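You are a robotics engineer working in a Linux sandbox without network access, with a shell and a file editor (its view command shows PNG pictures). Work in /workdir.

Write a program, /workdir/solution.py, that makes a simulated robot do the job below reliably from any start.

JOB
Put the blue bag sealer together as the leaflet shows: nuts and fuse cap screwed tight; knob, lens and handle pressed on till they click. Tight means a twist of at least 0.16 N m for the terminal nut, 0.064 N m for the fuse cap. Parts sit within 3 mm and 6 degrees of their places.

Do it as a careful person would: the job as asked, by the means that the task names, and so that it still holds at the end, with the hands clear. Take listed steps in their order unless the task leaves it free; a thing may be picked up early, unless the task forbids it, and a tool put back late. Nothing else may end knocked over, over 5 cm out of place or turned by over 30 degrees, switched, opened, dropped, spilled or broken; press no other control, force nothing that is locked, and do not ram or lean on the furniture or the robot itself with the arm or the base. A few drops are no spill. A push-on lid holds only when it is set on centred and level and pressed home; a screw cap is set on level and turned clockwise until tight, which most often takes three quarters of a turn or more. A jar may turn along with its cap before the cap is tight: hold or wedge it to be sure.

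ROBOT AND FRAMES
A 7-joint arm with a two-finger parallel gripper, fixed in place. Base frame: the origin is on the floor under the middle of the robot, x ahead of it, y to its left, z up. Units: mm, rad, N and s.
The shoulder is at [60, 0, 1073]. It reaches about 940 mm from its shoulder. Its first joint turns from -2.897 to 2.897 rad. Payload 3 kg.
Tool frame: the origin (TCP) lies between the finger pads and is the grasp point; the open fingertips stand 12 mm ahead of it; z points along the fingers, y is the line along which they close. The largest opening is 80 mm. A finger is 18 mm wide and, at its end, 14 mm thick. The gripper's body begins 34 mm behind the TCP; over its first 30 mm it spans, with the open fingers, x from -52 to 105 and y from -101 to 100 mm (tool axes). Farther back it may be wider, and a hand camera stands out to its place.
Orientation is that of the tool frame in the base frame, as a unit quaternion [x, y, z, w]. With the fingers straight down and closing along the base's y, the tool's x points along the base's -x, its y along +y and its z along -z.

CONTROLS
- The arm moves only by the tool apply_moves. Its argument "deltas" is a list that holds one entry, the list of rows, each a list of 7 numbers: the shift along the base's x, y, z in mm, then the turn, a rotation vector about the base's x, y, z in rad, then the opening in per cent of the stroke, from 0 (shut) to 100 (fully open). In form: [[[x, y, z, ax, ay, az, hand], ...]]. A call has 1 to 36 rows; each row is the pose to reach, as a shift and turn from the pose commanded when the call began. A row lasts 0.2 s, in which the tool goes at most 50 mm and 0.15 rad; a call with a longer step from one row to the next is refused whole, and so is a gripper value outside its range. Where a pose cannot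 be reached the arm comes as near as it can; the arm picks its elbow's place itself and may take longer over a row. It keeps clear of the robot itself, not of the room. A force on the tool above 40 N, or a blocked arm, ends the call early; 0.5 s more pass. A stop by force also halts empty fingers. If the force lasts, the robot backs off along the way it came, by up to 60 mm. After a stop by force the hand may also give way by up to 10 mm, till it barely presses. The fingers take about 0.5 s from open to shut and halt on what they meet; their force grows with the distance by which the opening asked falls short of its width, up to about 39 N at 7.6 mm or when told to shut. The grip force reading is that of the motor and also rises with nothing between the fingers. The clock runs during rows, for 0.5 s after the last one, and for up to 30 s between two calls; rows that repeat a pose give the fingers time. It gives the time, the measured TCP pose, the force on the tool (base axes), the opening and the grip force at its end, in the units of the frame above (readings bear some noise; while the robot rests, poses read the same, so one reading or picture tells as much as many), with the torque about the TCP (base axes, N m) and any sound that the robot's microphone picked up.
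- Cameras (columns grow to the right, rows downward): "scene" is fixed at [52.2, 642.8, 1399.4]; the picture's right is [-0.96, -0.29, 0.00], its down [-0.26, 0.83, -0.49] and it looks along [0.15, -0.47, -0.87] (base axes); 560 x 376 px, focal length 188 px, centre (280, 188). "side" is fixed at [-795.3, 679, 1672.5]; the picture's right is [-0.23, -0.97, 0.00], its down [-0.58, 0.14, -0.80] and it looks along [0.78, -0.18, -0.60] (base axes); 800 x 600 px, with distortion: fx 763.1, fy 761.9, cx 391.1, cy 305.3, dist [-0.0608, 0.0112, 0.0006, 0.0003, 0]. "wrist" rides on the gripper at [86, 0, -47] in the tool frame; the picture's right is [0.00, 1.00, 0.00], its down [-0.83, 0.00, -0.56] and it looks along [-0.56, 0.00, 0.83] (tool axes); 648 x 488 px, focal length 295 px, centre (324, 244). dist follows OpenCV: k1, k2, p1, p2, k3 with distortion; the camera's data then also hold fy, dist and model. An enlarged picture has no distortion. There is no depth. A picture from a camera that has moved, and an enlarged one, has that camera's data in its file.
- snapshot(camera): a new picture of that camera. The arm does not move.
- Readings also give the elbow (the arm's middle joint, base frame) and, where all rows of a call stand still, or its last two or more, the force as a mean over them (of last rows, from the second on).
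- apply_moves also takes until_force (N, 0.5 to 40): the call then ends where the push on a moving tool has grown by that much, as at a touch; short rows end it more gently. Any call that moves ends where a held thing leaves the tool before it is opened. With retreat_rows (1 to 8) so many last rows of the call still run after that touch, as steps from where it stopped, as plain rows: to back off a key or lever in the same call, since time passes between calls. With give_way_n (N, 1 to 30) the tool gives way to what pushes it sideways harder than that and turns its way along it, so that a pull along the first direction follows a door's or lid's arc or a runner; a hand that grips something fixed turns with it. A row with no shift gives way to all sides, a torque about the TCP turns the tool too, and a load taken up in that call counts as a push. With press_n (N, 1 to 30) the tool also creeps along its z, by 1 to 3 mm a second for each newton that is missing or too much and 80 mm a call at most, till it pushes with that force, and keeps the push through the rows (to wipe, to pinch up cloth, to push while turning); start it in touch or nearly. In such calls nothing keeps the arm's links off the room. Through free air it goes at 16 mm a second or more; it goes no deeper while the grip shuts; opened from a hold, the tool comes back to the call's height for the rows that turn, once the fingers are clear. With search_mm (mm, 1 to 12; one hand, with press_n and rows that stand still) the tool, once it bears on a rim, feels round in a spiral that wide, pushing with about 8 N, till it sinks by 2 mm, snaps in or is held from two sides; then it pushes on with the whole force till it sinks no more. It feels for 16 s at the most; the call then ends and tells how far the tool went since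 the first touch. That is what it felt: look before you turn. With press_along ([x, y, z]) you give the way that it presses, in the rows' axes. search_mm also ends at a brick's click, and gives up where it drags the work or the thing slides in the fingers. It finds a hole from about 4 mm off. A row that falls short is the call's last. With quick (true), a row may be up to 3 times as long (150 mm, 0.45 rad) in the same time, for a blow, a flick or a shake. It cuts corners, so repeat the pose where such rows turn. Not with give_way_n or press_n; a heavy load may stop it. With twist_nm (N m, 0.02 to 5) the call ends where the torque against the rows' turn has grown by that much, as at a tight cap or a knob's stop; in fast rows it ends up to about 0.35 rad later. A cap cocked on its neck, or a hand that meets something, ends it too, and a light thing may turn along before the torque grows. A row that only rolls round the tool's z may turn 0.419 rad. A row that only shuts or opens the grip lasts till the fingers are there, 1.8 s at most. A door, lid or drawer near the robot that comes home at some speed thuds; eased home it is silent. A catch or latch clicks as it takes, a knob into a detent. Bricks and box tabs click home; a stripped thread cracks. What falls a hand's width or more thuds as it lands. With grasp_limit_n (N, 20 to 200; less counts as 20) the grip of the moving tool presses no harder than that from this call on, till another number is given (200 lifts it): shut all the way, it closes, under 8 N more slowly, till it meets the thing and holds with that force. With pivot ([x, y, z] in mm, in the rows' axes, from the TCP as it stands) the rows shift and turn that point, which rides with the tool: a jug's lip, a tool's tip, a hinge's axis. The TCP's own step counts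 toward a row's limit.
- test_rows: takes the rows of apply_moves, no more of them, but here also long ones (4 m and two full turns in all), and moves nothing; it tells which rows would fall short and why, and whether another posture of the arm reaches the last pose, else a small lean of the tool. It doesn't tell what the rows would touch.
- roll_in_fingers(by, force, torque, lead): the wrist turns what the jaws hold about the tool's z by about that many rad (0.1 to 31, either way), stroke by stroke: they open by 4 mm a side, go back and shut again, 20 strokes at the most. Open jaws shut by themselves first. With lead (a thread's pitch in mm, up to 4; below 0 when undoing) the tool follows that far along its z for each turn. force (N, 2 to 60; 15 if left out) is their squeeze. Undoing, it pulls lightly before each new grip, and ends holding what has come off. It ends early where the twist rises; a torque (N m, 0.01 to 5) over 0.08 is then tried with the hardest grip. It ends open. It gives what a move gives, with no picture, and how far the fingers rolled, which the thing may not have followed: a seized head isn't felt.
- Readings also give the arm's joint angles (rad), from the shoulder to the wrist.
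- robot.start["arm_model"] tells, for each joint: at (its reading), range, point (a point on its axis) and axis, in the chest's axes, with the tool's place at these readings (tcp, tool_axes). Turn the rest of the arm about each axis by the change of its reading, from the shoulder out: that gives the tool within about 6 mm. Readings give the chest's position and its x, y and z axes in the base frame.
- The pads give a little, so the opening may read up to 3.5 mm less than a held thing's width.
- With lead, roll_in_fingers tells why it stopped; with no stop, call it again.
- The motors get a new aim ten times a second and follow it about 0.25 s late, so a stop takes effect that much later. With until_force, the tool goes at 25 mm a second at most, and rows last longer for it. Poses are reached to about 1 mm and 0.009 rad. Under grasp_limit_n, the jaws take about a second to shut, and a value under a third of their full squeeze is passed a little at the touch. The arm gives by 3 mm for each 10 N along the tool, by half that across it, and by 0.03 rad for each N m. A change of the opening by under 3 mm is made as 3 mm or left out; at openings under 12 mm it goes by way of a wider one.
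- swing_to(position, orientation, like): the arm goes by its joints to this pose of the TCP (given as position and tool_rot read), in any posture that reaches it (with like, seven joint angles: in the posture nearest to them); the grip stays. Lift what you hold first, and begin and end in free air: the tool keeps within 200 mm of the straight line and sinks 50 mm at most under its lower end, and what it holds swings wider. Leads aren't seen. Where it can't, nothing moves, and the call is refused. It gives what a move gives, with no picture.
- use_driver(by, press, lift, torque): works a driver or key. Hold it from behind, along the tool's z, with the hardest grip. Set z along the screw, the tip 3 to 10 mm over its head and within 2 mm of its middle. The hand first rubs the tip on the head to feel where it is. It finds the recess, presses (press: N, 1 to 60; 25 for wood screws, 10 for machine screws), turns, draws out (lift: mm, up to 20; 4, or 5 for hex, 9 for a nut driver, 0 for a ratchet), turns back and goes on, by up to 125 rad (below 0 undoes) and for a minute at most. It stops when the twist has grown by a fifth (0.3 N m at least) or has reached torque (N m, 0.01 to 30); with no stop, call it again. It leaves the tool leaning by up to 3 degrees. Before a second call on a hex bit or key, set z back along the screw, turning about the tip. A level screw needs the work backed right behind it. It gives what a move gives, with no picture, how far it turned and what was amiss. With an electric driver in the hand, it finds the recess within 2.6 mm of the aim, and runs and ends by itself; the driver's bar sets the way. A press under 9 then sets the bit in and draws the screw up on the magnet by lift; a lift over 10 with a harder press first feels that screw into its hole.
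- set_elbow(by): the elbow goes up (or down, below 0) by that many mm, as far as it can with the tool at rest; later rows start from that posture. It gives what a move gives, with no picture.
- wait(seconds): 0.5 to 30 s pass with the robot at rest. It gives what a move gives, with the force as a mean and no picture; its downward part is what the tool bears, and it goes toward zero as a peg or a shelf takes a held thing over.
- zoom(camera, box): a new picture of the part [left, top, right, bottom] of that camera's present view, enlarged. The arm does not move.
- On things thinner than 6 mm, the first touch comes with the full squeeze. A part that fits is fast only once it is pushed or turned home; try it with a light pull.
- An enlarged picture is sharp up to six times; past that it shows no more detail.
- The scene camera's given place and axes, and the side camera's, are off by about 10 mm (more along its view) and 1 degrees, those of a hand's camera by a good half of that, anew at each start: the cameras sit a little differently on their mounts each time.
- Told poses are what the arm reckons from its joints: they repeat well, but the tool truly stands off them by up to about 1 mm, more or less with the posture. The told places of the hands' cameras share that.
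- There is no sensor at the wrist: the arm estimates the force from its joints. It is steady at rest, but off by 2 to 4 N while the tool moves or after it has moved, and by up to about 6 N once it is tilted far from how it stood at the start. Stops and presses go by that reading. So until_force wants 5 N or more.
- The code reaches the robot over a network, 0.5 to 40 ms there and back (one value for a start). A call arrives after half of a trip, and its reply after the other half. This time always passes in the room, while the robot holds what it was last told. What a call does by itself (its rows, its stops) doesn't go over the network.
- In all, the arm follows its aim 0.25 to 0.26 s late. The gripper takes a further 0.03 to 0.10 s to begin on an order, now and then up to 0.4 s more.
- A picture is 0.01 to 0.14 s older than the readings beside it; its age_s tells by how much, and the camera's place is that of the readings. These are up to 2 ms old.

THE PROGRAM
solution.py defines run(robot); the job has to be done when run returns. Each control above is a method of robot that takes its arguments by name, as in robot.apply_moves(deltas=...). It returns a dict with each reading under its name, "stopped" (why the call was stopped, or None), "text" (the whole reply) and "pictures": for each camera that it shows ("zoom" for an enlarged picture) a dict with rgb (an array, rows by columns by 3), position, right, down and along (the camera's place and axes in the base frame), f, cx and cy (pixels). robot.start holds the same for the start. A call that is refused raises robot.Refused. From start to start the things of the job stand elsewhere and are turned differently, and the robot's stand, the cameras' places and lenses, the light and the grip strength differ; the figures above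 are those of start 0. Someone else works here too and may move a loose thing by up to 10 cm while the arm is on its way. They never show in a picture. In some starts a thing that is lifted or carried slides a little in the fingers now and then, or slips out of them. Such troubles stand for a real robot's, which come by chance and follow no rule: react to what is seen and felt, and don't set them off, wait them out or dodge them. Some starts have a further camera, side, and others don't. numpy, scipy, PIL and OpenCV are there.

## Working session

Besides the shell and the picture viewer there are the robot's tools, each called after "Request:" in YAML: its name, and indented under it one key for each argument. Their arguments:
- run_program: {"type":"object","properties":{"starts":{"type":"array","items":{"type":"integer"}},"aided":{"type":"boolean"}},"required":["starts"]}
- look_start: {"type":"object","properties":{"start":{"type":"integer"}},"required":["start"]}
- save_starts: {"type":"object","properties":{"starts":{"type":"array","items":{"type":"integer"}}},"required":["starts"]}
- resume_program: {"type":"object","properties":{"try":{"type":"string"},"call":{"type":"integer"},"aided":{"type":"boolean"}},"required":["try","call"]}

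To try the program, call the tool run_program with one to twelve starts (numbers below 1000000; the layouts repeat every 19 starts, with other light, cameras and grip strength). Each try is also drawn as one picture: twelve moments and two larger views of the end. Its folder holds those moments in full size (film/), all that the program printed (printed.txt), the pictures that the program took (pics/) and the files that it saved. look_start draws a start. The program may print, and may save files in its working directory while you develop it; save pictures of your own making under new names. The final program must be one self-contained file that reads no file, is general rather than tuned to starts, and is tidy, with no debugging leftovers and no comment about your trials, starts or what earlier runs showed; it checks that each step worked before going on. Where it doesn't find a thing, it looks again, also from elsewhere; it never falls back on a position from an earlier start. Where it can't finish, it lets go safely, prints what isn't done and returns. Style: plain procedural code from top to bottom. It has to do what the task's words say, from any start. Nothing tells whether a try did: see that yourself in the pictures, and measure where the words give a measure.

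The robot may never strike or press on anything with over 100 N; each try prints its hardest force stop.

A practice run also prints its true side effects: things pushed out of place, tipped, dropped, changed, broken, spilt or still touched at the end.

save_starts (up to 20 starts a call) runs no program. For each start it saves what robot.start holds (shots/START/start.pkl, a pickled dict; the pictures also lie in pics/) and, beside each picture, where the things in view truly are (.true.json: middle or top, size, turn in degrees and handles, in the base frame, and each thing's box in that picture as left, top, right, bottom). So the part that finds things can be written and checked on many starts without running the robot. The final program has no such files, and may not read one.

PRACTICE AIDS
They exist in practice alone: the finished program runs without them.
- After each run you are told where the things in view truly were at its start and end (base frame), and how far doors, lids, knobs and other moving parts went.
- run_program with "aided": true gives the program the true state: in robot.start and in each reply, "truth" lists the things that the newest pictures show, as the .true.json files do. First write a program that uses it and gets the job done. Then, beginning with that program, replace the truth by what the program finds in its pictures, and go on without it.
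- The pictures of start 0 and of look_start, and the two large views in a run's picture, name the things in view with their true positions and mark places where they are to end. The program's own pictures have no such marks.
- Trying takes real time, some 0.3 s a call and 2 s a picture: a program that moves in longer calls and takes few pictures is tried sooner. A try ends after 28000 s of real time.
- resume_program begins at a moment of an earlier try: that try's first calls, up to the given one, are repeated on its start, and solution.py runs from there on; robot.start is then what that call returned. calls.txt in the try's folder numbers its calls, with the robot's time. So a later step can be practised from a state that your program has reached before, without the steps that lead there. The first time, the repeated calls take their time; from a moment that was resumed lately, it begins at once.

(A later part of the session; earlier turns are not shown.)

```bash
cd /workdir && cat src/34_finding.py src/36_hunting.py
```

```text
# ---------------------------------------------------------------- finding a thing in pictures

PLAN_CELL = 1.5


def likeness(colours, name):
    middle, spread = COLOURS[FACES[name][0]]
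    return np.exp(-0.5 * (((colours - np.float32(middle)) / np.float32(spread)) ** 2).sum(axis=-1))


def face_mask(name, turn):
    """The thing's top face drawn on a grid of plan cells round its origin, and that grid."""
    patches = FACES[name][2]
    reach = int(max(np.hypot(abs(x) + a, abs(y) + b) for x, y, a, b, _ in patches) / PLAN_CELL) + 3
    grid = np.dstack(np.meshgrid(*[np.arange(-reach, reach + 1) * PLAN_CELL] * 2))
    turned = grid @ level_pose((0, 0, 0), turn)[:2, :2]
    outside = [np.linalg.norm(np.maximum(np.abs(turned - (x, y)) - (a - corner, b - corner), 0), axis=2) - corner
               for x, y, a, b, corner in patches]
    return np.clip(0.5 - np.min(outside, axis=0) / PLAN_CELL, 0, 1).astype(np.float32), grid


def face_size(name):
    return max(np.hypot(abs(x) + a, abs(y) + b) for x, y, a, b, _ in FACES[name][2])


def likely_poses(name, views, frame, area, turn_range, count):
    """Level poses on the frame's x-y plane where both the colour and the outline of the top face show."""
    total, weight = 0.0, 1e-3
    for view in views:
        plans = [plan_view(view, frame @ pose((0, 0, FACES[name][1])), *area, PLAN_CELL, layer)
                 for layer in ("colours", "tones")]
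        shown = plans[0][1][..., None].astype(np.float32)
        total = total + shown * np.dstack([likeness(plans[0][0], name), edge_field(plans[1][0], 1.2)])
        weight = weight + shown
    layers = cv2.split(total / weight)
    step = min(0.3, 6.0 / face_size(name))
    limit = min(turn_range, PERIODS[name] / 2, np.pi / 2) if name != "pin" else 0.0
    turns = np.linspace(-limit, limit, 2 * int(np.ceil(limit / step)) + 1)
    scores = []
    for turn in turns:
        mask = face_mask(name, turn)[0]
        dy, dx = np.gradient(cv2.GaussianBlur(mask, (0, 0), 0.7))
        rim = (dx ** 2 + dy ** 2).sum()
        colour, straight, slanted = (cv2.filter2D(layer, -1, kernel, borderType=cv2.BORDER_CONSTANT) for layer, kernel
                                     in zip(layers, (mask / mask.sum(), (dx ** 2 - dy ** 2) / rim, 2 * dx * dy / rim)))
        scores.append(colour * np.maximum(straight + slanted, 0))
    best, chosen, poses = np.max(scores, axis=0), np.argmax(scores, axis=0), []
    for _ in range(count):
        _, score, _, (column, row) = cv2.minMaxLoc(best)
        if score < 0.01:
            break
        poses.append(frame @ level_pose((*(area[0] + PLAN_CELL * np.array([column, row])), 0), turns[chosen[row, column]]))
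        cv2.circle(best, (column, row), int(12 / PLAN_CELL), 0, -1)
    return poses


def inner_points(name, count):
    """About so many points inside the thing, where it has its colour."""
    mask, grid = face_mask(name, 0.0)
    points = grid[mask > 0.99]
    points = points[np.random.default_rng(0).permutation(len(points))[:count]]
    return np.c_[points, np.full(len(points), 0.7 * FACES[name][1])]


def colour_share(name, T, views):
    """How well the thing has its colour, in the view that shows this best; glare on metal counts for some."""
    points, shares = apply(T, inner_points(name, 300)), [0.0]
    for view in views:
        pixels = project(view, points)
        shown = in_picture(view, pixels) & (sample(view["free"], pixels) > 254)
        if shown.mean() > 0.25:
            glare = (sample(view["rgb"], pixels[shown])[:, 0] > 240) * (name in ("element", "nut"))
            shares.append(float(np.maximum(likeness(sample(view["colours"], pixels[shown]), name), 0.2 * glare).mean()))
    return max(shares)


def facing(views, T, count):
    """The views that have the thing nearest to their middle."""
    def off_axis(view):
        local = apply(inverse(view["camera"]), T[:3, 3])
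        return np.arctan2(np.linalg.norm(local[:2]), local[2])
    return sorted(views, key=off_axis)[:count]


def flipped(name, T):
    return T @ pose(2 * MIDDLES[name], (np.pi, 0, 0))


def righted(name, T):
    """The same pose, told with the thing's upright as near to the vertical as its symmetry allows."""
    if name in REVERSIBLE and T[2, 2] < -0.3:
        T = flipped(name, T)
    if name == "pin":
        return T @ pose(turn=(0, np.arctan2(T[2, 0], T[2, 2]), 0))
    if not PERIODS[name] and abs(T[2, 2]) < 0.999:
        return T @ pose(turn=(0, 0, np.arctan2(T[2, 1], T[2, 0])))
    return T


def telling_turns(name):
    """For each of the thing's axes, whether a turn about it shows."""
    return np.array([True, name != "pin", PERIODS[name] > 0])


def pin_down(name, guess, views, span=(6, 6, 4), turn_range=0.03, screens=()):
    """The pose of a thing that lies near the guess, and how sure that is (0 to 1).
    One view tells little about height, and the trays' rims tell nothing; there it is left as it is."""
    plumb, rise = np.abs(guess[2, :3]), len(views) > 1 and name not in ("tray", "rack")
    slack = np.where(plumb > 0.9, 0.03, 0.001) if plumb.max() > 0.9998 else np.full(3, 0.05)
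    count = int(np.ceil(turn_range * np.abs(BODIES[name]).max() / 3)) * telling_turns(name)[plumb.argmax()]
    turns = np.outer(np.arange(-count, count + 1) * turn_range / max(count, 1), UP)
    frame = level_pose(guess[:3, 3], yaw_of(guess))
    T = scan(SHAPES[name], guess, views, np.multiply(span, (1, 1, rise)), 2.0, turns, screens, frame)
    T, share = fit(SHAPES[name], T, views, (*np.where(plumb > 0.9, 3 * rise, 3), *slack * telling_turns(name)),
                   screens=screens, ends=6.0 if name in LONG else 0.0)
    return righted(name, T), share * min(1.0, colour_share(name, T, views) / 0.2)


def find(name, views, frame, area, turn_range, doubts=()):
    """The best pose for the thing on the frame's x-y plane, and how sure that is.
    Each doubt is a place and the amount by which a find there counts less."""
    best = (None, 0.0)
    for guess in likely_poses(name, views, frame, area, turn_range, 5 + len(doubts) // 2):
        if name == "pin":
            found = [pin_down(name, guess, facing(views, guess, 3), (4, 4, 4), turn_range)]
        else:
            flips = (0, np.pi) if PERIODS[name] > np.pi else (0,)
            found = [pin_down(name, guess @ pose(turn=(0, 0, flip)), facing(views, guess, 3),
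                              turn_range=min(0.15, 3 / face_size(name))) for flip in flips]
        for T, sure in found:
            sure -= sum(doubt for place, doubt in doubts if np.linalg.norm(T[:2, 3] - place[:2]) < 12)
            best = (T, sure) if sure > best[1] else best
    return best


# ---------------------------------------------------------------- finding a part that may lie any way up

MAP_CELL = 3.0
MAP_LOW, MAP_HIGH = np.array([-800.0, -450.0]), np.array([800.0, 350.0])

# How high and how far back a part can lie, in the case's frame.
HIGHEST, FARTHEST = 125.0, 150.0

# The ways a part can come to rest: its turn, and after how many half turns about the vertical it looks the same.
FLAT, ON_SIDE, ON_BACK, ON_END = (0, 0, 0), (np.pi / 2, 0, 0), (np.pi, 0, 0), (0, np.pi / 2, 0)
ROUND_RESTS = [(FLAT, 0), (ON_END, 2), (ON_BACK, 0)]
RESTS = {
    "bar": [(FLAT, 1), (ON_SIDE, 1)], "rail": [(FLAT, 1), (ON_SIDE, 1)], "element": [(FLAT, 1)],
    "cover": [(FLAT, 1), (ON_SIDE, 2), (ON_BACK, 1)], "fuse": [(FLAT, 0), (ON_END, 1)],
    "nut": ROUND_RESTS, "cap": ROUND_RESTS, "knob": ROUND_RESTS, "lens": ROUND_RESTS,
    "arm": [(FLAT, 2), (ON_SIDE, 2), ((-np.pi / 2, 0, 0), 2)], "pin": [((0, 0, -np.pi / 2), 2), (ON_SIDE, 0)],
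    "handle": [(FLAT, 1), (ON_SIDE, 2), (ON_BACK, 1), (ON_END, 2)],
}


def height_map(points, radius):
    """The greatest height of the points (in the case's frame) within the radius of each cell."""
    points = points[((points[:, :2] > MAP_LOW) & (points[:, :2] < MAP_HIGH)).all(axis=1)]
    columns, rows = np.round((points[:, :2] - MAP_LOW) / MAP_CELL).astype(int).T
    heights = np.zeros(((MAP_HIGH - MAP_LOW) / MAP_CELL).astype(int)[::-1] + 2, np.float32)
    np.maximum.at(heights, (rows, columns), points[:, 2])
    size = 2 * max(1, round(radius / MAP_CELL)) + 1
    return cv2.dilate(heights, cv2.getStructuringElement(cv2.MORPH_ELLIPSE, (size, size)))


def height_at(heights, spots):
    return sample(heights, np.round((spots - MAP_LOW) / MAP_CELL))


def resting_poses(name, rest, yaw, spots, heights):
    """The part's poses with its middle over each of the spots, as it lies on the two highest things under it."""
    body = apply(pose(turn=rest), BODIES[name] - MIDDLES[name])
    half = body[:, 0].max()
    stations = np.linspace(4 - half, half - 4, 2 * int(np.ceil(half / 10))) * (half > 15)
    underside = [body[np.abs(body[:, 0] - station) < 5 + 10 * (half < 15), 2].min() for station in stations]
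    needed = height_at(heights, spots[:, None] + np.outer(stations, (np.cos(yaw), np.sin(yaw)))) - underside
    left, right = grid_of(*np.split(np.arange(len(stations)), 2)).T
    slopes = (needed[:, right] - needed[:, left]) / np.maximum(stations[right] - stations[left], 1)
    levels = needed[:, left] - slopes * stations[left]
    slope = np.take_along_axis(slopes, levels.argmax(axis=1)[:, None], axis=1)
    poses = np.tile(np.eye(4), (len(spots), 1, 1))
    pitched = Rotation.from_rotvec(-np.arctan(slope) * (0, 1, 0)).as_matrix()
    poses[:, :3, :3] = level_pose((0, 0, 0), yaw)[:3, :3] @ pitched @ pose(turn=rest)[:3, :3]
    poses[:, :3, 3] = np.c_[spots, levels.max(axis=1)] - poses[:, :3, :3] @ MIDDLES[name]
    return poses


def rough_scores(name, poses, views, fields, inner):
    """How well each of many like poses has edges where the part has its outline, and its colour inside."""
    edges, colour, weight = 0.0, 0.0, 0.5
    for view, (field, likely) in zip(views, fields):
        eye = apply(inverse(poses[len(poses) // 2]), view["camera"][:3, 3])
        points, ways, _ = outline(SHAPES[name], eye, 3.0)
        shown = np.flatnonzero(~hidden(SHAPES[name], points, eye, -0.12))
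        shown = shown[np.linspace(0, len(shown) - 1, min(len(shown), 40)).astype(int)]
        local = (inverse(view["camera"]) @ poses).astype(np.float32).transpose(1, 0, 2).reshape(-1, 4)
        points = np.c_[np.vstack([points[shown], inner]), np.ones(len(shown) + len(inner))]
        x, y, z = (local @ np.float32(points.T)).reshape(4, len(poses), -1)[:3]
        dx, dy, dz = (local[:, :3] @ np.float32(ways[shown].T)).reshape(4, len(poses), -1)[:3]
        x, y, count = x / np.maximum(z, 1), y / np.maximum(z, 1), len(shown)
        dx, dy = dx - x[:, :count] * dz, dy - y[:, :count] * dz
        columns, rows = (np.float32(view["f"]) * ray + np.float32(centre) for ray, centre in zip((x, y), view["centre"]))
        found = cv2.remap(field, columns[:, :count], rows[:, :count], cv2.INTER_NEAREST)
        along = (found[..., 0] * (dy * dy - dx * dx) - 2 * found[..., 1] * dx * dy) / (dx * dx + dy * dy + 1e-3)
        edges, weight = edges + along.mean(axis=1), weight + found[..., 2].mean(axis=1)
        colour = colour + cv2.remap(likely, columns[:, count:], rows[:, count:], cv2.INTER_NEAREST).mean(axis=1)
    return edges / weight * np.clip(colour / weight / 0.3, 0.1, 1.0)


def likely_rests(name, views, frame, points, centre, radius):
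    """The resting poses round the centre (in the frame) that suit the views best, each of them different."""
    cell, inner, found, fields = 4.0 if name in LONG else 2.5, inner_points(name, 12), [], []
    for view in views:
        scale = view["f"] / np.linalg.norm(view["camera"][:3, 3] - apply(frame, (*centre, 0)))
        field = np.dstack([edge_field(view["tones"], max(1.0, 0.6 * cell * scale)), np.ones_like(view["free"])])
        free = np.float32(view["free"] > 0)
        fields.append((np.float32(field) * free[..., None], likeness(view["colours"], name) * free))
    for rest, period in RESTS[name]:
        half, width, _ = apply(pose(turn=rest), BODIES[name] - MIDDLES[name]).max(axis=0)
        heights = height_map(apply(inverse(frame), points), 3 if name in ("element", "pin") else min(half, width) - 4)
        along, across = (step * np.arange(-(radius // step), radius // step + 1) for step in (max(cell, half / 12), cell))
        grid = grid_of(along, across)
        grid = grid[np.hypot(*grid.T) <= radius]
        for yaw in np.arange(0, period * np.pi + 1e-6, min(0.3, cell / half)):
            poses = resting_poses(name, rest, yaw, centre + grid @ level_pose((0, 0, 0), -yaw)[:2, :2], heights)
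            poses = frame @ poses[(poses[:, 1, 3] < FARTHEST) & (poses[:, 2, 3] < HIGHEST) & (np.abs(poses[:, 2, 0]) < 0.5 + abs(rest[1]))]
            scores = rough_scores(name, poses, views, fields, inner) if len(poses) else np.zeros(0)
            found += [(scores[best], poses[best], rest) for best in np.argsort(-scores)[:3 if period else 30]]
    chosen = []
    for _, T, rest in sorted(found, key=lambda candidate: -candidate[0]):
        middle = apply(T, MIDDLES[name])
        alike = [other for other, its_rest in chosen if its_rest == rest
                 and np.linalg.norm(apply(other, MIDDLES[name]) - middle) < (25 if name in LONG else 8)]
        if all((T[:3, :3] * other[:3, :3]).sum() < 2.9 for other in alike) and len(alike) < 3 and len(chosen) < 16:
            chosen.append((T, rest))
    return [T for T, _ in chosen]


def overlap_share(name, T, others):
    """How much of the part would lie inside the other things (pairs of shape and pose)."""
    inside = np.zeros(1, bool)
    for shape, place in others:
        points = apply(inverse(place) @ T, inner_points(name, 60))
        inside = inside | hidden(shape, points, points + 1e-3, -0.3)
    return inside.mean()


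def credit(name, T, views, others):
    """How much a find's score counts: less if it is mostly hidden. A black part's edges are faint, but it has to look dark."""
    shown, whole = (sum(len(seen_edges(view, SHAPES[name], T, 3.0, screens)["points"]) for view in views) for screens in (others, ()))
    lightest = max(np.median(sample(view["colours"], project(view, apply(T, inner_points(name, 100))))[:, 0]) for view in views)
    return min(1.0, 2 * shown / max(whole, 1)) * (np.clip(-lightest / 0.25, 0.4, 1.3) if FACES[name][0] == "black" else 1.0)


def settle(name, guess, views, screens):
    """Like pin_down, for a part that may be propped up on something."""
    T, sure = pin_down(name, guess, views, (4, 4, 4), 0.04 if name in LONG else 0.15, screens)
    pitch, roll = (0.03, 0.2) if name in LONG else (0.25, 0.25)
    tilts = grid_of(roll * np.arange(-2, 3), pitch * np.arange(-2, 3), [0])
    frame = level_pose(apply(T, MIDDLES[name]), yaw_of(guess) if abs(guess[2, 0]) < 0.9 else 0)
    propped = scan(SHAPES[name], T, views, (4, 4, 6), 2.0, tilts, screens, frame)
    propped, better = pin_down(name, propped, views, (0, 0, 0), 0.0, screens)
    return (propped, better - 0.06) if better - 0.06 > sure else (T, sure)


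def way_up(T, views, screens):
    """The pose of a nut that seems upright, turned over if its collar shows on top; the collar's edges are faint."""
    (_, upright), (over, share) = (pin_down("nut", guess, views, (4, 4, 8), 0.0, screens) for guess in (T, flipped("nut", T)))
    return over if share > upright - 0.21 and share > SURE else T


def hunt(name, views, frame, points, others, centre, radius, doubts=()):
    """The best pose for the part round the centre, lying on the points and clear of the others; and how sure that is."""
    found = []
    for guess in likely_rests(name, views, frame, points, centre, radius):
        found.append(pin_down(name, guess, views, (4, 4, 4), 0.04 if name in LONG else 0.15, others))

    def merit(candidate):
        T, sure = candidate
        sunk = max(0.0, frame[2, 3] - 3 - apply(T, BODIES[name])[:, 2].min())
        doubted = sum(doubt for place, doubt in doubts if np.linalg.norm(T[:2, 3] - place[:2]) < 12)
        return T, sure * credit(name, T, views, others) - overlap_share(name, T, others) - 0.05 * sunk - doubted

    found = sorted(map(merit, found), key=lambda candidate: -candidate[1])[:4]
    found += [merit(settle(name, T, views, others)) for T, _ in found]
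    T, sure = max(found, key=lambda candidate: candidate[1], default=(frame, 0.0))
    return way_up(T, views, others) if name == "nut" and T[2, 2] > 0.8 else T, sure
```

```bash
cd /workdir && cat src/30_shapes.py src/45_space.py
```

```text
# ---------------------------------------------------------------- the sealer's parts
# The case's frame: x from the hinge to the free end, y from the controls to the back, z up from the counter.
# Every part has its origin in the middle of its underside; the hinge pin in the middle of its head.

STROKE = 80.0
DECK = 60.0
STRIP_Y = 12.0
STUD_X = (-75.0, 145.0)
STRIP_X = 35.0
RAIL_Y = (STRIP_Y + 21.5, STRIP_Y - 21.5)
CONTROL_Y = -36.0
FUSE_X, TIMER_X, LAMP_X = -60.0, 35.0, 115.0
HINGE_X, HINGE_Z = -138.0, 96.0
TAB_X = 110.0
RIM = 13.0


def case_shape():
    shape = block((-165, -52.5, 5), (165, 52.5, DECK + 0.2), 4.2)
    for x in STUD_X:
        shape += rod((x, STRIP_Y, DECK), 2.8, 20, bevel=(0.8, 0.8))
    for x in (STRIP_X - 60, STRIP_X + 60):
        for y in RAIL_Y:
            shape += rod((x, y, DECK), 1.95, 12.1, bevel=(0.8, 0.8))
    shape += rod((FUSE_X, CONTROL_Y, DECK + 0.2), 7.5, 18) + ring((FUSE_X, CONTROL_Y, DECK + 18.2), 4.5)
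    shape += ring((TIMER_X, CONTROL_Y, DECK + 2.2), 7) + rod((TIMER_X, CONTROL_Y, DECK + 2.2), 2.9, 10.9, bevel=(0.8, 0.8))
    shape += ring((LAMP_X, CONTROL_Y, DECK + 1.1), 9.1) + rod((LAMP_X, CONTROL_Y, DECK + 1.1), 4, 8.8, bevel=(1, 1))
    for y in (STRIP_Y - 22.7, STRIP_Y + 18.9):
        shape += block((HINGE_X - 19.9, y, DECK + 0.2), (HINGE_X + 19.9, y + 3.8, 110))
        shape += ring((HINGE_X, y, HINGE_Z), 3.75, 1)
    return shape + solid_box((HINGE_X - 18, STRIP_Y - 19, DECK), (HINGE_X + 18, STRIP_Y + 19, 82))


def drilled_strip(length, width, height, pitch, bore):
    return (block((-length / 2, -width / 2, 0), (length / 2, width / 2, height))
            + ring((-pitch / 2, 0, height), bore / 2) + ring((pitch / 2, 0, height), bore / 2))


def element_shape():
    shape = block((-102, -3, 0), (102, 3, 1))
    for x in (-110, 110):
        shape += block((x - 8, -8, 0), (x + 8, 8, 1)) + ring((x, 0, 1), 3.5)
    return shape


def cover_shape():
    shape = solid_box((-95, -14.2, 8.6), (95, 14.2, 9.7))
    for side in (-1, 1):
        profile = [(0, 9.7), (14.2 * side, 9.7), (14.2 * side, 0), (12.1 * side, 0), (12.1 * side, 8.6), (0, 8.6)]
        shape += solid_box((-95, 13.15 * side - 1.05, 0), (95, 13.15 * side + 1.05, 9.7))
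        for corner in profile[1:-1]:
            shape += line((-95, *corner), (95, *corner))
        for first, second in zip(profile, profile[1:]):
            shape += line((-95, *first), (-95, *second)) + line((95, *first), (95, *second))
    return shape


def arm_shape():
    return (block((-149.8, -17.9, 0), (-126.2, 17.9, 35)) + block((-126.2, -18, 15), (150, 18, 35), 2.3)
            + ring((HINGE_X, -17.9, 25), 3.6, 1) + ring((HINGE_X, 17.9, 25), 3.6, 1)
            + block((TAB_X - 12, -6, 35), (TAB_X + 12, 6, 43.7)) + block((TAB_X - 10.6, -4.6, 42), (TAB_X + 10.6, 4.6, 45))
            + solid_box((-57, -5.5, 0), (126, 5.5, 15)))


def pin_shape():
    return ring((0, -7.5, 0), 6.5, 1) + rod((0, -5.2, 0), 8, 12.7, 1) + rod((0, 7.5, 0), 3, 56, 1, bevel=(1.6, 3.7))


def tray_shape(half_length):
    shape = solid_box((-half_length, -115, 3), (half_length, 115, 4))
    for side in (-1, 1):
        shape += line((side * (half_length - 0.4), -105, RIM), (side * (half_length - 0.4), 105, RIM))
        shape += line((10 - half_length, side * 114.8, RIM), (half_length - 10, side * 114.8, RIM))
        shape += solid_box((side * (half_length - 1.5) - 1.5, -115, 4), (side * (half_length - 1.5) + 1.5, 115, RIM))
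        shape += solid_box((-half_length, side * 113.5 - 1.5, 4), (half_length, side * 113.5 + 1.5, RIM))
    return shape


SHAPES = {
    "case": case_shape(),
    "bar": drilled_strip(240, 22, 8, 220, 7.2),
    "element": element_shape(),
    "nut": rod((0, 0, 3), 11.55, 10) + ring((0, 0, 13), 3.3) + rod((0, 0, 0), 7, 3) + ring((0, 0, 0), 3.3),
    "cover": cover_shape(),
    "rail": drilled_strip(159.8, 13, 9, 120, 5.6),
    "fuse": rod((0, 0, 0), 3.1, 32, bevel=(0.5, 0.5)) + ring((0, 0, 26.3), 3.1) + ring((0, 0, 5.7), 3.1),
    "cap": rod((0, 0, 0), 11.65, 26.9, bevel=(1.15, 2.5)) + ring((0, 0, 0), 8.2),
    "knob": rod((0, 0, 0), 12.5, 17, bevel=(1.5, 5)) + ring((0, 0, 0), 3.4),
    "lens": rod((0, 0, 0), 8.5, 13.2, bevel=(1.0, 3.5)) + solid_rod((0, 0, 0), 5, 14.8) + ring((0, 0, 0), 4.4),
    "arm": arm_shape(),
    "pin": pin_shape(),
    "handle": block((-36.1, -23, 0), (36.1, 23, 14.2)) + block((-36.1, -23.2, 9), (36.1, 23.2, 19.4), 5),
    "tray": tray_shape(105),
    "rack": tray_shape(140) + solid_box((-54, -100, 4), (-46, 100, 12)) + solid_box((46, -100, 4), (54, 100, 12)),
    "stand": block((-9.7, -9.7, 0), (9.7, 9.7, 12.5), 0.8),
}

BODIES = {name: surface_points(shape) for name, shape in SHAPES.items()}
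MIDDLES = {name: (body.min(axis=0) + body.max(axis=0)) / 2 for name, body in BODIES.items()}
REVERSIBLE = ("bar", "element", "rail", "fuse")
LONG = ("bar", "element", "cover", "rail", "arm")

# The turn about its upright after which a thing looks the same; 0 for round things.
PERIODS = {"case": 2 * np.pi, "arm": 2 * np.pi, "pin": 2 * np.pi, "stand": np.pi / 2,
           "bar": np.pi, "element": np.pi, "cover": np.pi, "rail": np.pi, "handle": np.pi,
           "tray": np.pi, "rack": np.pi, "nut": 0, "fuse": 0, "cap": 0, "knob": 0, "lens": 0}

# Colours against the picture's grey, as the middle and spread of log green, log red/green and log blue/green.
COLOURS = {
    "blue": ((0.1, -0.35, 0.35), (0.8, 0.2, 0.17)),
    "pale": ((0.8, 0.0, 0.03), (0.5, 0.13, 0.17)),
    "steel": ((0.5, 0.0, 0.03), (0.9, 0.13, 0.17)),
    "grey": ((0.2, -0.03, 0.05), (0.5, 0.12, 0.12)),
    "black": ((-0.7, -0.03, 0.06), (0.5, 0.14, 0.14)),
    "tan": ((0.4, 0.24, -0.32), (0.7, 0.12, 0.14)),
    "copper": ((-0.2, 0.5, -0.48), (0.9, 0.16, 0.2)),
    "brass": ((0.2, 0.25, -1.0), (0.9, 0.18, 0.35)),
    "red": ((-0.8, 1.4, 0.0), (0.9, 0.5, 0.35)),
}

# What a thing shows from above: colour, height, and patches (x, y, half length, half width, corner radius).
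FACES = {
    "case": ("blue", DECK, [(0, 0, 165, 52, 4)]),
    "bar": ("pale", 8, [(0, 0, 120, 11, 1)]),
    "element": ("copper", 1, [(-110, 0, 8, 8, 1), (110, 0, 8, 8, 1)]),
    "nut": ("brass", 13, [(0, 0, 11.5, 11.5, 11.5)]),
    "cover": ("tan", 9.7, [(0, 0, 95, 14, 1)]),
    "rail": ("pale", 9, [(0, 0, 80, 6.5, 1)]),
    "fuse": ("steel", 32, [(0, 0, 3.1, 3.1, 3.1)]),
    "cap": ("black", 26, [(0, 0, 11.5, 11.5, 11.5)]),
    "knob": ("pale", 16, [(0, 0, 12, 12, 12)]),
    "lens": ("red", 11, [(0, 0, 8.5, 8.5, 8.5)]),
    "arm": ("blue", 35, [(0, 0, 150, 18, 2)]),
    "pin": ("black", 0, [(0, 0, 8, 7.5, 2)]),
    "handle": ("black", 16, [(0, 0, 36, 23, 2)]),
    "tray": ("grey", RIM, [(0, 0, 104.6, 114.8, 12)]),
    "rack": ("grey", RIM, [(0, 0, 139.6, 114.8, 12)]),
    "stand": ("tan", 12.5, [(0, 0, 9.7, 9.7, 1)]),
}


def pad_edges(width):
    shape = []
    for side in (-1, 1):
        inner, rear, joint, outer = (side * (width / 2 + depth) for depth in (1.5, 8.4, 9.33, 14.15))
        shape += line((9, joint, -5), (9, joint, 6)) + line((9, inner, -5.86), (9, joint, -5.86))
        shape += line((9, inner, 9.47), (9, outer, 9.47))
        shape += line((8, rear, -5.86), (-8, rear, -5.67)) + line((-9, inner, -5.67), (-9, rear, -5.67))
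    return shape


def finger_shape(width):
    shape = []
    for side in (-1, 1):
        for inner, outer, half, back, front in ((0.3, 14.5, 9.8, -7, 11.5), (5, 20, 11, -20, -6), (10, 30, 12, -45, -16)):
            y = sorted((side * (width / 2 + inner), side * (width / 2 + outer)))
            shape += solid_box((-half, y[0], back), (half, y[1], front))
    return shape


def free_of_fingers(view):
    """A mask of the picture that leaves the fingers out."""
    mask = np.full(view["rgb"].shape[:2], 255, np.uint8)
    fingers, tool = view["screens"][0]
    for _, low, high in fingers:
        corners = grid_of(*np.c_[low - 2, high + 2])
        cv2.fillConvexPoly(mask, cv2.convexHull(project(view, apply(tool, corners)).astype(np.int32)), 0)
    return mask



# ---------------------------------------------------------------- keeping clear of things

MARGIN = 10.0


def other_things(job, part):
    """The name and pose of everything on the counter that has been found, other than the part."""
    return [("case", job["case"])] + [(thing["name"], thing["pose"]) for thing in job["things"]
                                      if thing is not part and thing["pose"] is not None]


def obstacles(job, part):
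    """Points on everything, other than the part, that the hand has to keep clear of."""
    return np.vstack([job["backdrop"], *job["bumps"]] + [apply(T, BODIES[name]) for name, T in other_things(job, part)])


def around(points, place, radius):
    return points[np.hypot(*(points[:, :2] - place[:2]).T) < radius]


def hand_blocks(opening, shut=0.0):
    """The fingertips and fingers with the room that they sweep as they shut, the body and the camera:
    how far each spans in x and in y to either side, and its front in z."""
    return [(-9, 9, shut / 2, opening / 2 + 14, FINGERTIP), (-11, 11, shut / 2 + 4, opening / 2 + 28, -8),
            (-35, 35, -101, 101, -38), (-52, 90, -45, 45, -46), (-52, 105, -45, 45, -57)]


def clearance(hand, opening, points, shut=0.0):
    """The least gap between the points and the hand as it comes in to that pose."""
    x, y, z = apply(inverse(hand), points).T
    return min(np.max([back - x, x - ahead, inner - np.abs(y), np.abs(y) - outer, z - front], axis=0).min(initial=99.0)
               for back, ahead, inner, outer, front in hand_blocks(opening, shut))


def lowest_point(hand, opening):
    """The height of the hand's lowest corner."""
    return min(apply(hand, grid_of((back, ahead), (-outer, outer), [front]))[:, 2].min()
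               for back, ahead, _, outer, front in hand_blocks(opening))


def clear_height(job, hand, opening, points, margin=MARGIN):
    """The pose at which the hand, on its way straight up from there, is clear of everything by the margin."""
    points = around(points, hand[:3, 3], 230)
    hand = raised(hand, max(0.0, job["case"][2, 3] + 2 * margin - lowest_point(hand, opening)))
    for _ in range(60):
        gap = clearance(hand, opening, points)
        if gap > margin - 0.5:
            break
        hand = raised(hand, max(2.0, margin - gap))
    return hand


def clear_with_load(job, part, hand, points):
    """The lowest pose straight above or below the hand's at which it and the held part are clear of everything."""
    frame = level_pose((*hand[:2, 3], 0), heading_of(hand))
    load = apply(inverse(frame) @ hand @ job["held"], BODIES[part["name"]][::5])
    local = apply(inverse(frame), around(points, hand[:3, 3], 260))
    below = ((local[:, :2] > load[:, :2].min(axis=0) - MARGIN) & (local[:, :2] < load[:, :2].max(axis=0) + MARGIN)).all(axis=1)
    ground = local[below, 2].max(initial=job["case"][2, 3] + RIM)
    return clear_height(job, raised(hand, ground + MARGIN - load[:, 2].min()), job["width"], points)


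def transport(job, part, target):
    """Takes the held part to over the target, slowly and no higher than it takes to clear what is in the way."""
    here, points = tool_pose(job), obstacles(job, part)
    route = [here]
    if part["name"] in LONG and abs(wrist_angle(target) - wrist_angle(here)) > 1.6:
        route += path_between(here, shifted(target, here[:3, 3] - target[:3, 3]), 12, 0.06)
    route += path_between(route[-1], target, 12, 0.06)
    needed = np.array([clear_with_load(job, part, T, points)[2, 3] for T in route])
    needed[[0, -1]] = np.maximum(needed[[0, -1]], (here[2, 3], target[2, 3]))
    heights = np.minimum(np.maximum.accumulate(needed), np.maximum.accumulate(needed[::-1])[::-1])
    poses = [here]
    for T, before, height, after in zip(route, np.r_[heights[0], heights], heights, np.r_[heights[1:], heights[-1]]):
        poses += path_between(poses[-1], raised(T, max(before, height, after) - T[2, 3]), 13, 0.07)
    return follow(job, poses[1:] + poses[-1:])
```

```bash
cd /workdir && cat src/40_robot.py src/50_survey.py
```

```text
# ---------------------------------------------------------------- moving the arm
# "job" is a dict with the robot, its last reading, the opening it was last told, and what is known so far.

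SHOULDER = np.array([60.0, 0.0, 1073.0])
FINGERTIP = 12.0
TRAVEL_HEIGHT = 160.0
TOUCH = 8.0


class Trouble(Exception):
    """A step did not work out."""


def hand_pose(place, heading, pitch=0.0):
    """Fingers down, with the camera looking along the heading; pitch turns the camera's view downward."""
    return level_pose(place, heading) @ pose(turn=(0, np.pi + pitch, 0))


def shifted(T, shift):
    return pose(shift) @ T


def raised(T, height):
    return shifted(T, (0, 0, height))


def backed(T, distance):
    return T @ pose((0, 0, -distance))


def tilt_of(T):
    """The angle between a thing's upright and the vertical."""
    return np.arccos(np.clip(T[2, 2], -1, 1))


def heading_of(T):
    return np.arctan2(-T[0, 1], T[1, 1])


def azimuth_of(place):
    return np.arctan2(place[1] - SHOULDER[1], place[0] - SHOULDER[0])


def wrist_angle(T):
    """The hand's heading against the arm's, counted from the middle of the last joint's range."""
    return wrap(heading_of(T) - azimuth_of(T[:3, 3]) - np.pi / 4)


def within_reach(T):
    outward = T[:3, 3] - SHOULDER
    wrist = outward - 207 * T[:3, 2] - 88 * unit(outward - T[:3, 2] * (outward @ T[:3, 2]))
    ahead, aside, _ = level_pose((0, 0, 0), -azimuth_of(T[:3, 3]))[:3, :3] @ T[:3, 2]
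    return 215 < np.linalg.norm(wrist) < 708 and ahead < 0.55 and abs(wrist_angle(T)) + abs(aside) < 2.75


def tool_pose(job):
    T = pose(job["reading"]["position"])
    T[:3, :3] = Rotation.from_quat(job["reading"]["tool_rot"]).as_matrix()
    return T


def path_between(start, end, pace, turn_pace, wound=0.0):
    """Poses from start to end, turning the way round that the wrist can go.
    Wound is by how many whole turns the wrist's angle at the start differs from what the pose tells."""
    shift = end[:3, 3] - start[:3, 3]
    spin = wrist_angle(end) - wrist_angle(start) - 2 * np.pi * wound + wrap(azimuth_of(end[:3, 3]) - azimuth_of(start[:3, 3]))
    lean = turn_of(inverse(start) @ level_pose((0, 0, 0), -spin) @ end)
    count = max(1, int(np.ceil(max(np.linalg.norm(shift) / pace, np.hypot(spin, np.linalg.norm(lean)) / turn_pace))))
    poses = []
    for share in np.arange(1, count + 1) / count:
        T = level_pose((0, 0, 0), share * spin) @ start @ pose(turn=share * lean)
        T[:3, 3] = start[:3, 3] + share * shift
        poses.append(T)
    return poses


def command(job, control, **arguments):
    job["reading"] = getattr(job["robot"], control)(**arguments)
    job["clicked"] |= any(sound in job["reading"]["text"] for sound in ("snap", "click"))
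    return job["reading"]


def follow(job, poses, **options):
    """Goes through the poses, one to a row. Returns whether it got through without a stop."""
    while poses:
        here, rows = tool_pose(job), []
        step = poses[0] @ inverse(here)
        if np.linalg.norm(poses[0][:3, 3] - here[:3, 3]) > 49 or np.linalg.norm(turn_of(step)) > 0.149:
            return False
        for T in poses[:36]:
            turn = turn_of(T @ inverse(here))
            if np.linalg.norm(turn) > 2.8:
                break
            rows.append([float(value) for value in (*(T[:3, 3] - here[:3, 3]), *turn, job["opening"])])
        if command(job, "apply_moves", deltas=[rows], **options)["stopped"]:
            return False
        poses = poses[len(rows):]
    return True


def move(job, *targets, pace=40.0, turn_pace=0.12, **options):
    """Goes through the target poses at the pace (mm a row). Returns whether it got there without a stop."""
    poses, start = [], tool_pose(job)
    wound = np.round((-job["reading"]["joint angles"][6] - np.pi / 4 - wrist_angle(start)) / (2 * np.pi))
    for target in targets:
        poses += path_between(start, target, pace, turn_pace, wound) + [target]
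        start, wound = target, 0
    return follow(job, poses, **options)


def stay(job, rows, **options):
    return command(job, "apply_moves", deltas=[[[0.0] * 6 + [job["opening"]]] * rows], **options)


def set_opening(job, width, **options):
    """Opens or shuts the fingers to the width in mm; returns the width they come to."""
    job["opening"] = float(np.clip(100 * width / STROKE, 0, 100))
    return stay(job, 2, **options)["width"]


def at_height(job, T, height):
    """The pose straight above or below T, that far over the counter."""
    return raised(T, job["case"][2, 3] + height - T[2, 3])


def travel(job, target):
    """Goes to the target: straight if it is close by, else up, over everything on the counter, and down."""
    here = tool_pose(job)
    if np.linalg.norm(target[:2, 3] - here[:2, 3]) < 15 and np.linalg.norm(turn_of(inverse(here) @ target)) < 0.15:
        return move(job, target)
    stops = [at_height(job, T, TRAVEL_HEIGHT) for T in (here, target)]
    return move(job, *[stop for stop, T in zip(stops, (here, target)) if stop[2, 3] > T[2, 3] + 1], target)


# ---------------------------------------------------------------- the hand camera

def told_camera(picture):
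    T = pose(picture["position"])
    T[:3, :3] = Rotation.from_matrix(np.c_[picture["right"], picture["down"], picture["along"]]).as_matrix()
    return T


def take_view(job):
    """A picture from the hand camera, with all that is needed to measure in it."""
    picture = job["robot"].snapshot(camera="wrist")["pictures"]["wrist"]
    tool = told_camera(picture) @ inverse(job["told_mount"])
    view = {"rgb": picture["rgb"], "tones": tones_of(picture["rgb"]), "colours": colours_of(picture["rgb"]),
            "f": picture["f"], "centre": np.array([picture["cx"], picture["cy"]]) - 0.5,
            "tool": tool, "screens": [(finger_shape(job["reading"]["width"]), tool)]}
    set_mount([view], job["mount"])
    return view


def set_mount(views, mount):
    for view in views:
        view["camera"] = view["tool"] @ mount
        view["free"] = free_of_fingers(view)


def viewpoint(job, target, heading, pitch, distance):
    """The hand's pose from which the camera looks straight at the target."""
    T = hand_pose((0, 0, 0), heading, pitch)
    camera = T @ job["mount"]
    return shifted(T, target - camera[:3, 3] - distance * camera[:3, 2])


# ---------------------------------------------------------------- surveying the counter

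SURE = 0.42

# Spots in the case's frame to look at, each with the hand's turn and pitch and the camera's distance.
OVERVIEW = [(340, -80, 0.0, 0.3, 270), (280, -70, 0.9, 0.1, 290), (90, 40, 1.5, 0.3, 330), (60, -80, -0.7, 0.2, 290),
            (-20, -70, 0.0, 0.0, 290), (-150, 10, 1.5, 0.3, 330), (-370, -70, 1.0, 0.25, 290), (-320, -70, 0.0, 0.2, 290)]

# Where in the case's frame things are looked for first, how high they lie, and how far they may be turned.
STRIP_TRAY = (((-560, -240), (-170, 120)), 12, 0.3)
FRONT = (((-250, -240), (250, -50)), 0, 0.5)
KNOB_TRAY = (((140, -240), (520, 120)), 3, np.pi)
HOMES = {"bar": STRIP_TRAY, "element": STRIP_TRAY, "cover": STRIP_TRAY, "rail": STRIP_TRAY, "arm": FRONT,
         "nut": KNOB_TRAY, "stand": KNOB_TRAY, "fuse": KNOB_TRAY, "cap": KNOB_TRAY, "knob": KNOB_TRAY,
         "lens": KNOB_TRAY, "handle": KNOB_TRAY, "pin": (KNOB_TRAY[0], 18, 0.5),
         "tray": (KNOB_TRAY[0], 0, 0.5), "rack": (STRIP_TRAY[0], 0, 0.3)}


def named(job, name):
    return next(thing for thing in job["things"] if thing["name"] == name)


def find_case(job):
    """Sweeps the camera round the robot until it sees the case; returns the views taken."""
    first = azimuth_of(tool_pose(job)[:3, 3])
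    way = 0.35 if first < 0.45 else -0.35
    views, points = [], np.zeros((0, 3))
    for step in (0, 1, 2, 3, 4, 1.5, -1, -2, -3):
        azimuth = np.clip(first + step * way, -2.5, 2.5)
        move(job, hand_pose(SHOULDER + (380 * np.cos(azimuth), 380 * np.sin(azimuth), -30), azimuth))
        views.append(take_view(job))
        if len(views) < 2:
            continue
        job["mount"] = mount_by_fingers(views, job["told_mount"])
        set_mount(views, job["mount"])
        points = np.vstack([points, matched_points(*views[-2:])])
        height = counter_height(points)
        if height is None:
            continue
        frame = level_pose((*SHOULDER[:2], height), azimuth - np.pi / 2)
        T, sure = find("case", views[-3:], frame, ((-600, 200), (600, 900)), np.pi / 2)
        if sure > 0.55:
            job["case"] = T
            return views
    raise Trouble("the sealer's case is not in sight")


def look_at(job, x, y, z, turn, pitch, distance):
    """A view of a spot in the case's frame, from the front turned by that much."""
    target, heading = apply(job["case"], (x, y, z)), yaw_of(job["case"]) + np.pi / 2 + turn
    for extra in (0.0, 0.15, 0.3, -0.15, -0.3):
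        T = viewpoint(job, target, heading, pitch + extra, distance)
        if within_reach(T):
            break
    travel(job, clear_height(job, T, STROKE, obstacles(job, None)))
    return take_view(job)


def look_over_counter(job, spots):
    """Takes views of the spots, beginning at the nearer end of their row."""
    here = apply(inverse(job["case"]), tool_pose(job)[:3, 3])
    if abs(spots[0][0] - here[0]) > abs(spots[-1][0] - here[0]):
        spots = spots[::-1]
    return [look_at(job, x, y, 0, *rest) for x, y, *rest in spots]


def spot_loose_things(job, views):
    """Looks for everything that is not fitted yet where it usually lies; the fuse stands in its stand."""
    loose = [thing for thing in job["things"] if not thing["done"]]
    for thing in loose:
        thing["pose"] = None
    for thing in loose:
        area, height, turn_range = HOMES[thing["name"]]
        doubts = [(place, 0.12) for place in thing["missed"]]
        doubts += [(T[:3, 3], 1.0) for name, T in other_things(job, thing) if name == thing["name"]]
        if thing["name"] == "fuse" and thing["last"] is None and named(job, "stand")["pose"] is not None:
            thing["pose"] = named(job, "stand")["pose"].copy()
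            continue
        T, sure = find(thing["name"], views, raised(job["case"], height), area, turn_range, doubts)
        thing["pose"] = T if sure > SURE else None


def survey(job):
    """Finds the case, settles the camera's mount and the counter's height, and finds the loose parts."""
    high_views = find_case(job)
    views = look_over_counter(job, OVERVIEW)
    matches = counter_matches(views, job["case"], np.array([-600, -240]), (560, 80))
    if len(matches) > 40:
        job["mount"], job["case"][2, 3] = mount_by_counter(views, matches, job["mount"], job["case"][2, 3])
    set_mount(views + high_views, job["mount"])
    job["case"], _ = pin_down("case", job["case"], facing(views, job["case"], 3), (6, 6, 0), 0.02)
    marks = [matched_points(a, b) for a, b in zip(high_views + views, (high_views + views)[1:])]
    job["backdrop"] = apply(job["case"], backdrop_points(apply(inverse(job["case"]), np.vstack(marks))))
    job["overview"], job["counter"] = views, job["case"].copy()
    spot_loose_things(job, views)


def fitted_shapes(job):
    return [(SHAPES[part["name"]], part["pose"]) for part in job["parts"] if part["done"]]


def set_case(job, T):
    """Gives the case, and the parts that are fitted to it, a new pose."""
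    for part in job["parts"]:
        if part["done"]:
            part["pose"] = T @ inverse(job["case"]) @ part["pose"]
    job["case"] = T


def see_case(job, view, others=()):
    """Corrects the pose of the case, which slides easily; returns whether it shows in the view."""
    shape, screens = SHAPES["case"], fitted_shapes(job) + list(others)
    turns = np.outer(np.linspace(-0.06, 0.06, 13), (0, 0, 1))
    T, share = fit_near_or_far(shape, job["case"], scan(shape, job["case"], [view], (12, 12, 0), 1.5, turns, screens),
                               view, (1, 1, 0.5, 0.0005, 0.0005, 0.003), screens)
    if share > 0.44:
        set_case(job, T)
    return share > 0.44


def look_for_case(job):
    """Finds the case again after it has been moved."""
    for turn in (0.0, 0.5):
        views = look_over_counter(job, [(60, -40, turn - 0.6, 0.2, 320), (-40, -40, turn + 0.3, 0.1, 320)])
        T, sure = find("case", views, job["case"], ((-330, -250), (330, 250)), np.pi / 2)
        if sure > 0.4:
            set_case(job, T)
            return
    raise Trouble("the sealer's case is not in sight")


def look_again(job):
    """Takes the views of the first survey once more, beginning at the nearer end of their row."""
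    views, here = [], tool_pose(job)[:3, 3]
    first, last = (np.linalg.norm(job["overview"][end]["tool"][:3, 3] - here) for end in (0, -1))
    for before in job["overview"][::1 if first < last else -1]:
        travel(job, before["tool"])
        views.append(take_view(job))
    return views


def hunt_round(job, part, views, spot, radius):
    """The best pose for the part within the radius of a spot in the case's frame, and how sure that is."""
    others = [(name, T) for name, T in other_things(job, part)
              if len(around(apply(inverse(job["case"]) @ T, BODIES[name]), spot, radius + face_size(part["name"]) + 40))]
    points = np.vstack([job["backdrop"] + 10 * HIGHEST * UP] + [apply(T, BODIES[name]) for name, T in others])
    return hunt(part["name"], views, job["case"], points, [(SHAPES[name], T) for name, T in others], spot[:2], radius,
                [(place, 0.12) for place in part["missed"]])


def look_round(job, spot, distance):
    """Three views of a spot in the case's frame, from different sides."""
    views = [look_at(job, *spot, turn, pitch, distance) for turn, pitch in ((1.1, 0.3), (0.2, 0.1), (-0.8, 0.35))]
    if np.hypot(*spot[:2]) < 200 and distance > 250:
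        see_case(job, views[1])
    return views


def confirm(job, part, T, sure):
    """Looks closely at what may be the part, to tell how it lies; returns whether it is the part."""
    if sure < 0.6 * SURE:
        return False
    spot = apply(inverse(job["case"]) @ T, MIDDLES[part["name"]])
    views = look_round(job, spot, 190 + 0.5 * face_size(part["name"]))
    T, sure = hunt_round(job, part, views, spot, 12 + 0.15 * face_size(part["name"]))
    if sure > SURE:
        part["pose"] = T
    else:
        part["missed"].append(T[:3, 3])
    return sure > SURE


def look_for(job, part):
    """Looks for a part that is not where it was thought to be: round where it last was, then all over the counter."""
    job["opening"] = 100.0
    if part["last"] is not None:
        spot = apply(inverse(job["case"]), part["last"]) * (1, 1, 0)
        views = look_round(job, spot, 340)
        for radius in (70, 170, 170):
            if confirm(job, part, *hunt_round(job, part, views, spot, radius)):
                return
    for turn in (0.0, -0.5):
        views = look_over_counter(job, [(x, y, own + turn, *rest) for x, y, own, *rest in OVERVIEW]) if turn else look_again(job)
        if not see_case(job, facing(views, job["case"], 1)[0]):
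            look_for_case(job)
        spot_loose_things(job, views)
        if part["pose"] is not None:
            return
        found = [hunt_round(job, part, facing(views, job["case"] @ pose(spot), 3), spot, 170)
                 for spot in grid_of(np.arange(-480, 481, 240), (-130, 80), [0])]
        if any(confirm(job, part, *candidate) for candidate in sorted(found, key=lambda candidate: -candidate[1])[:3]):
            return
    raise Trouble(f"the {part['label']} is not in sight")
```

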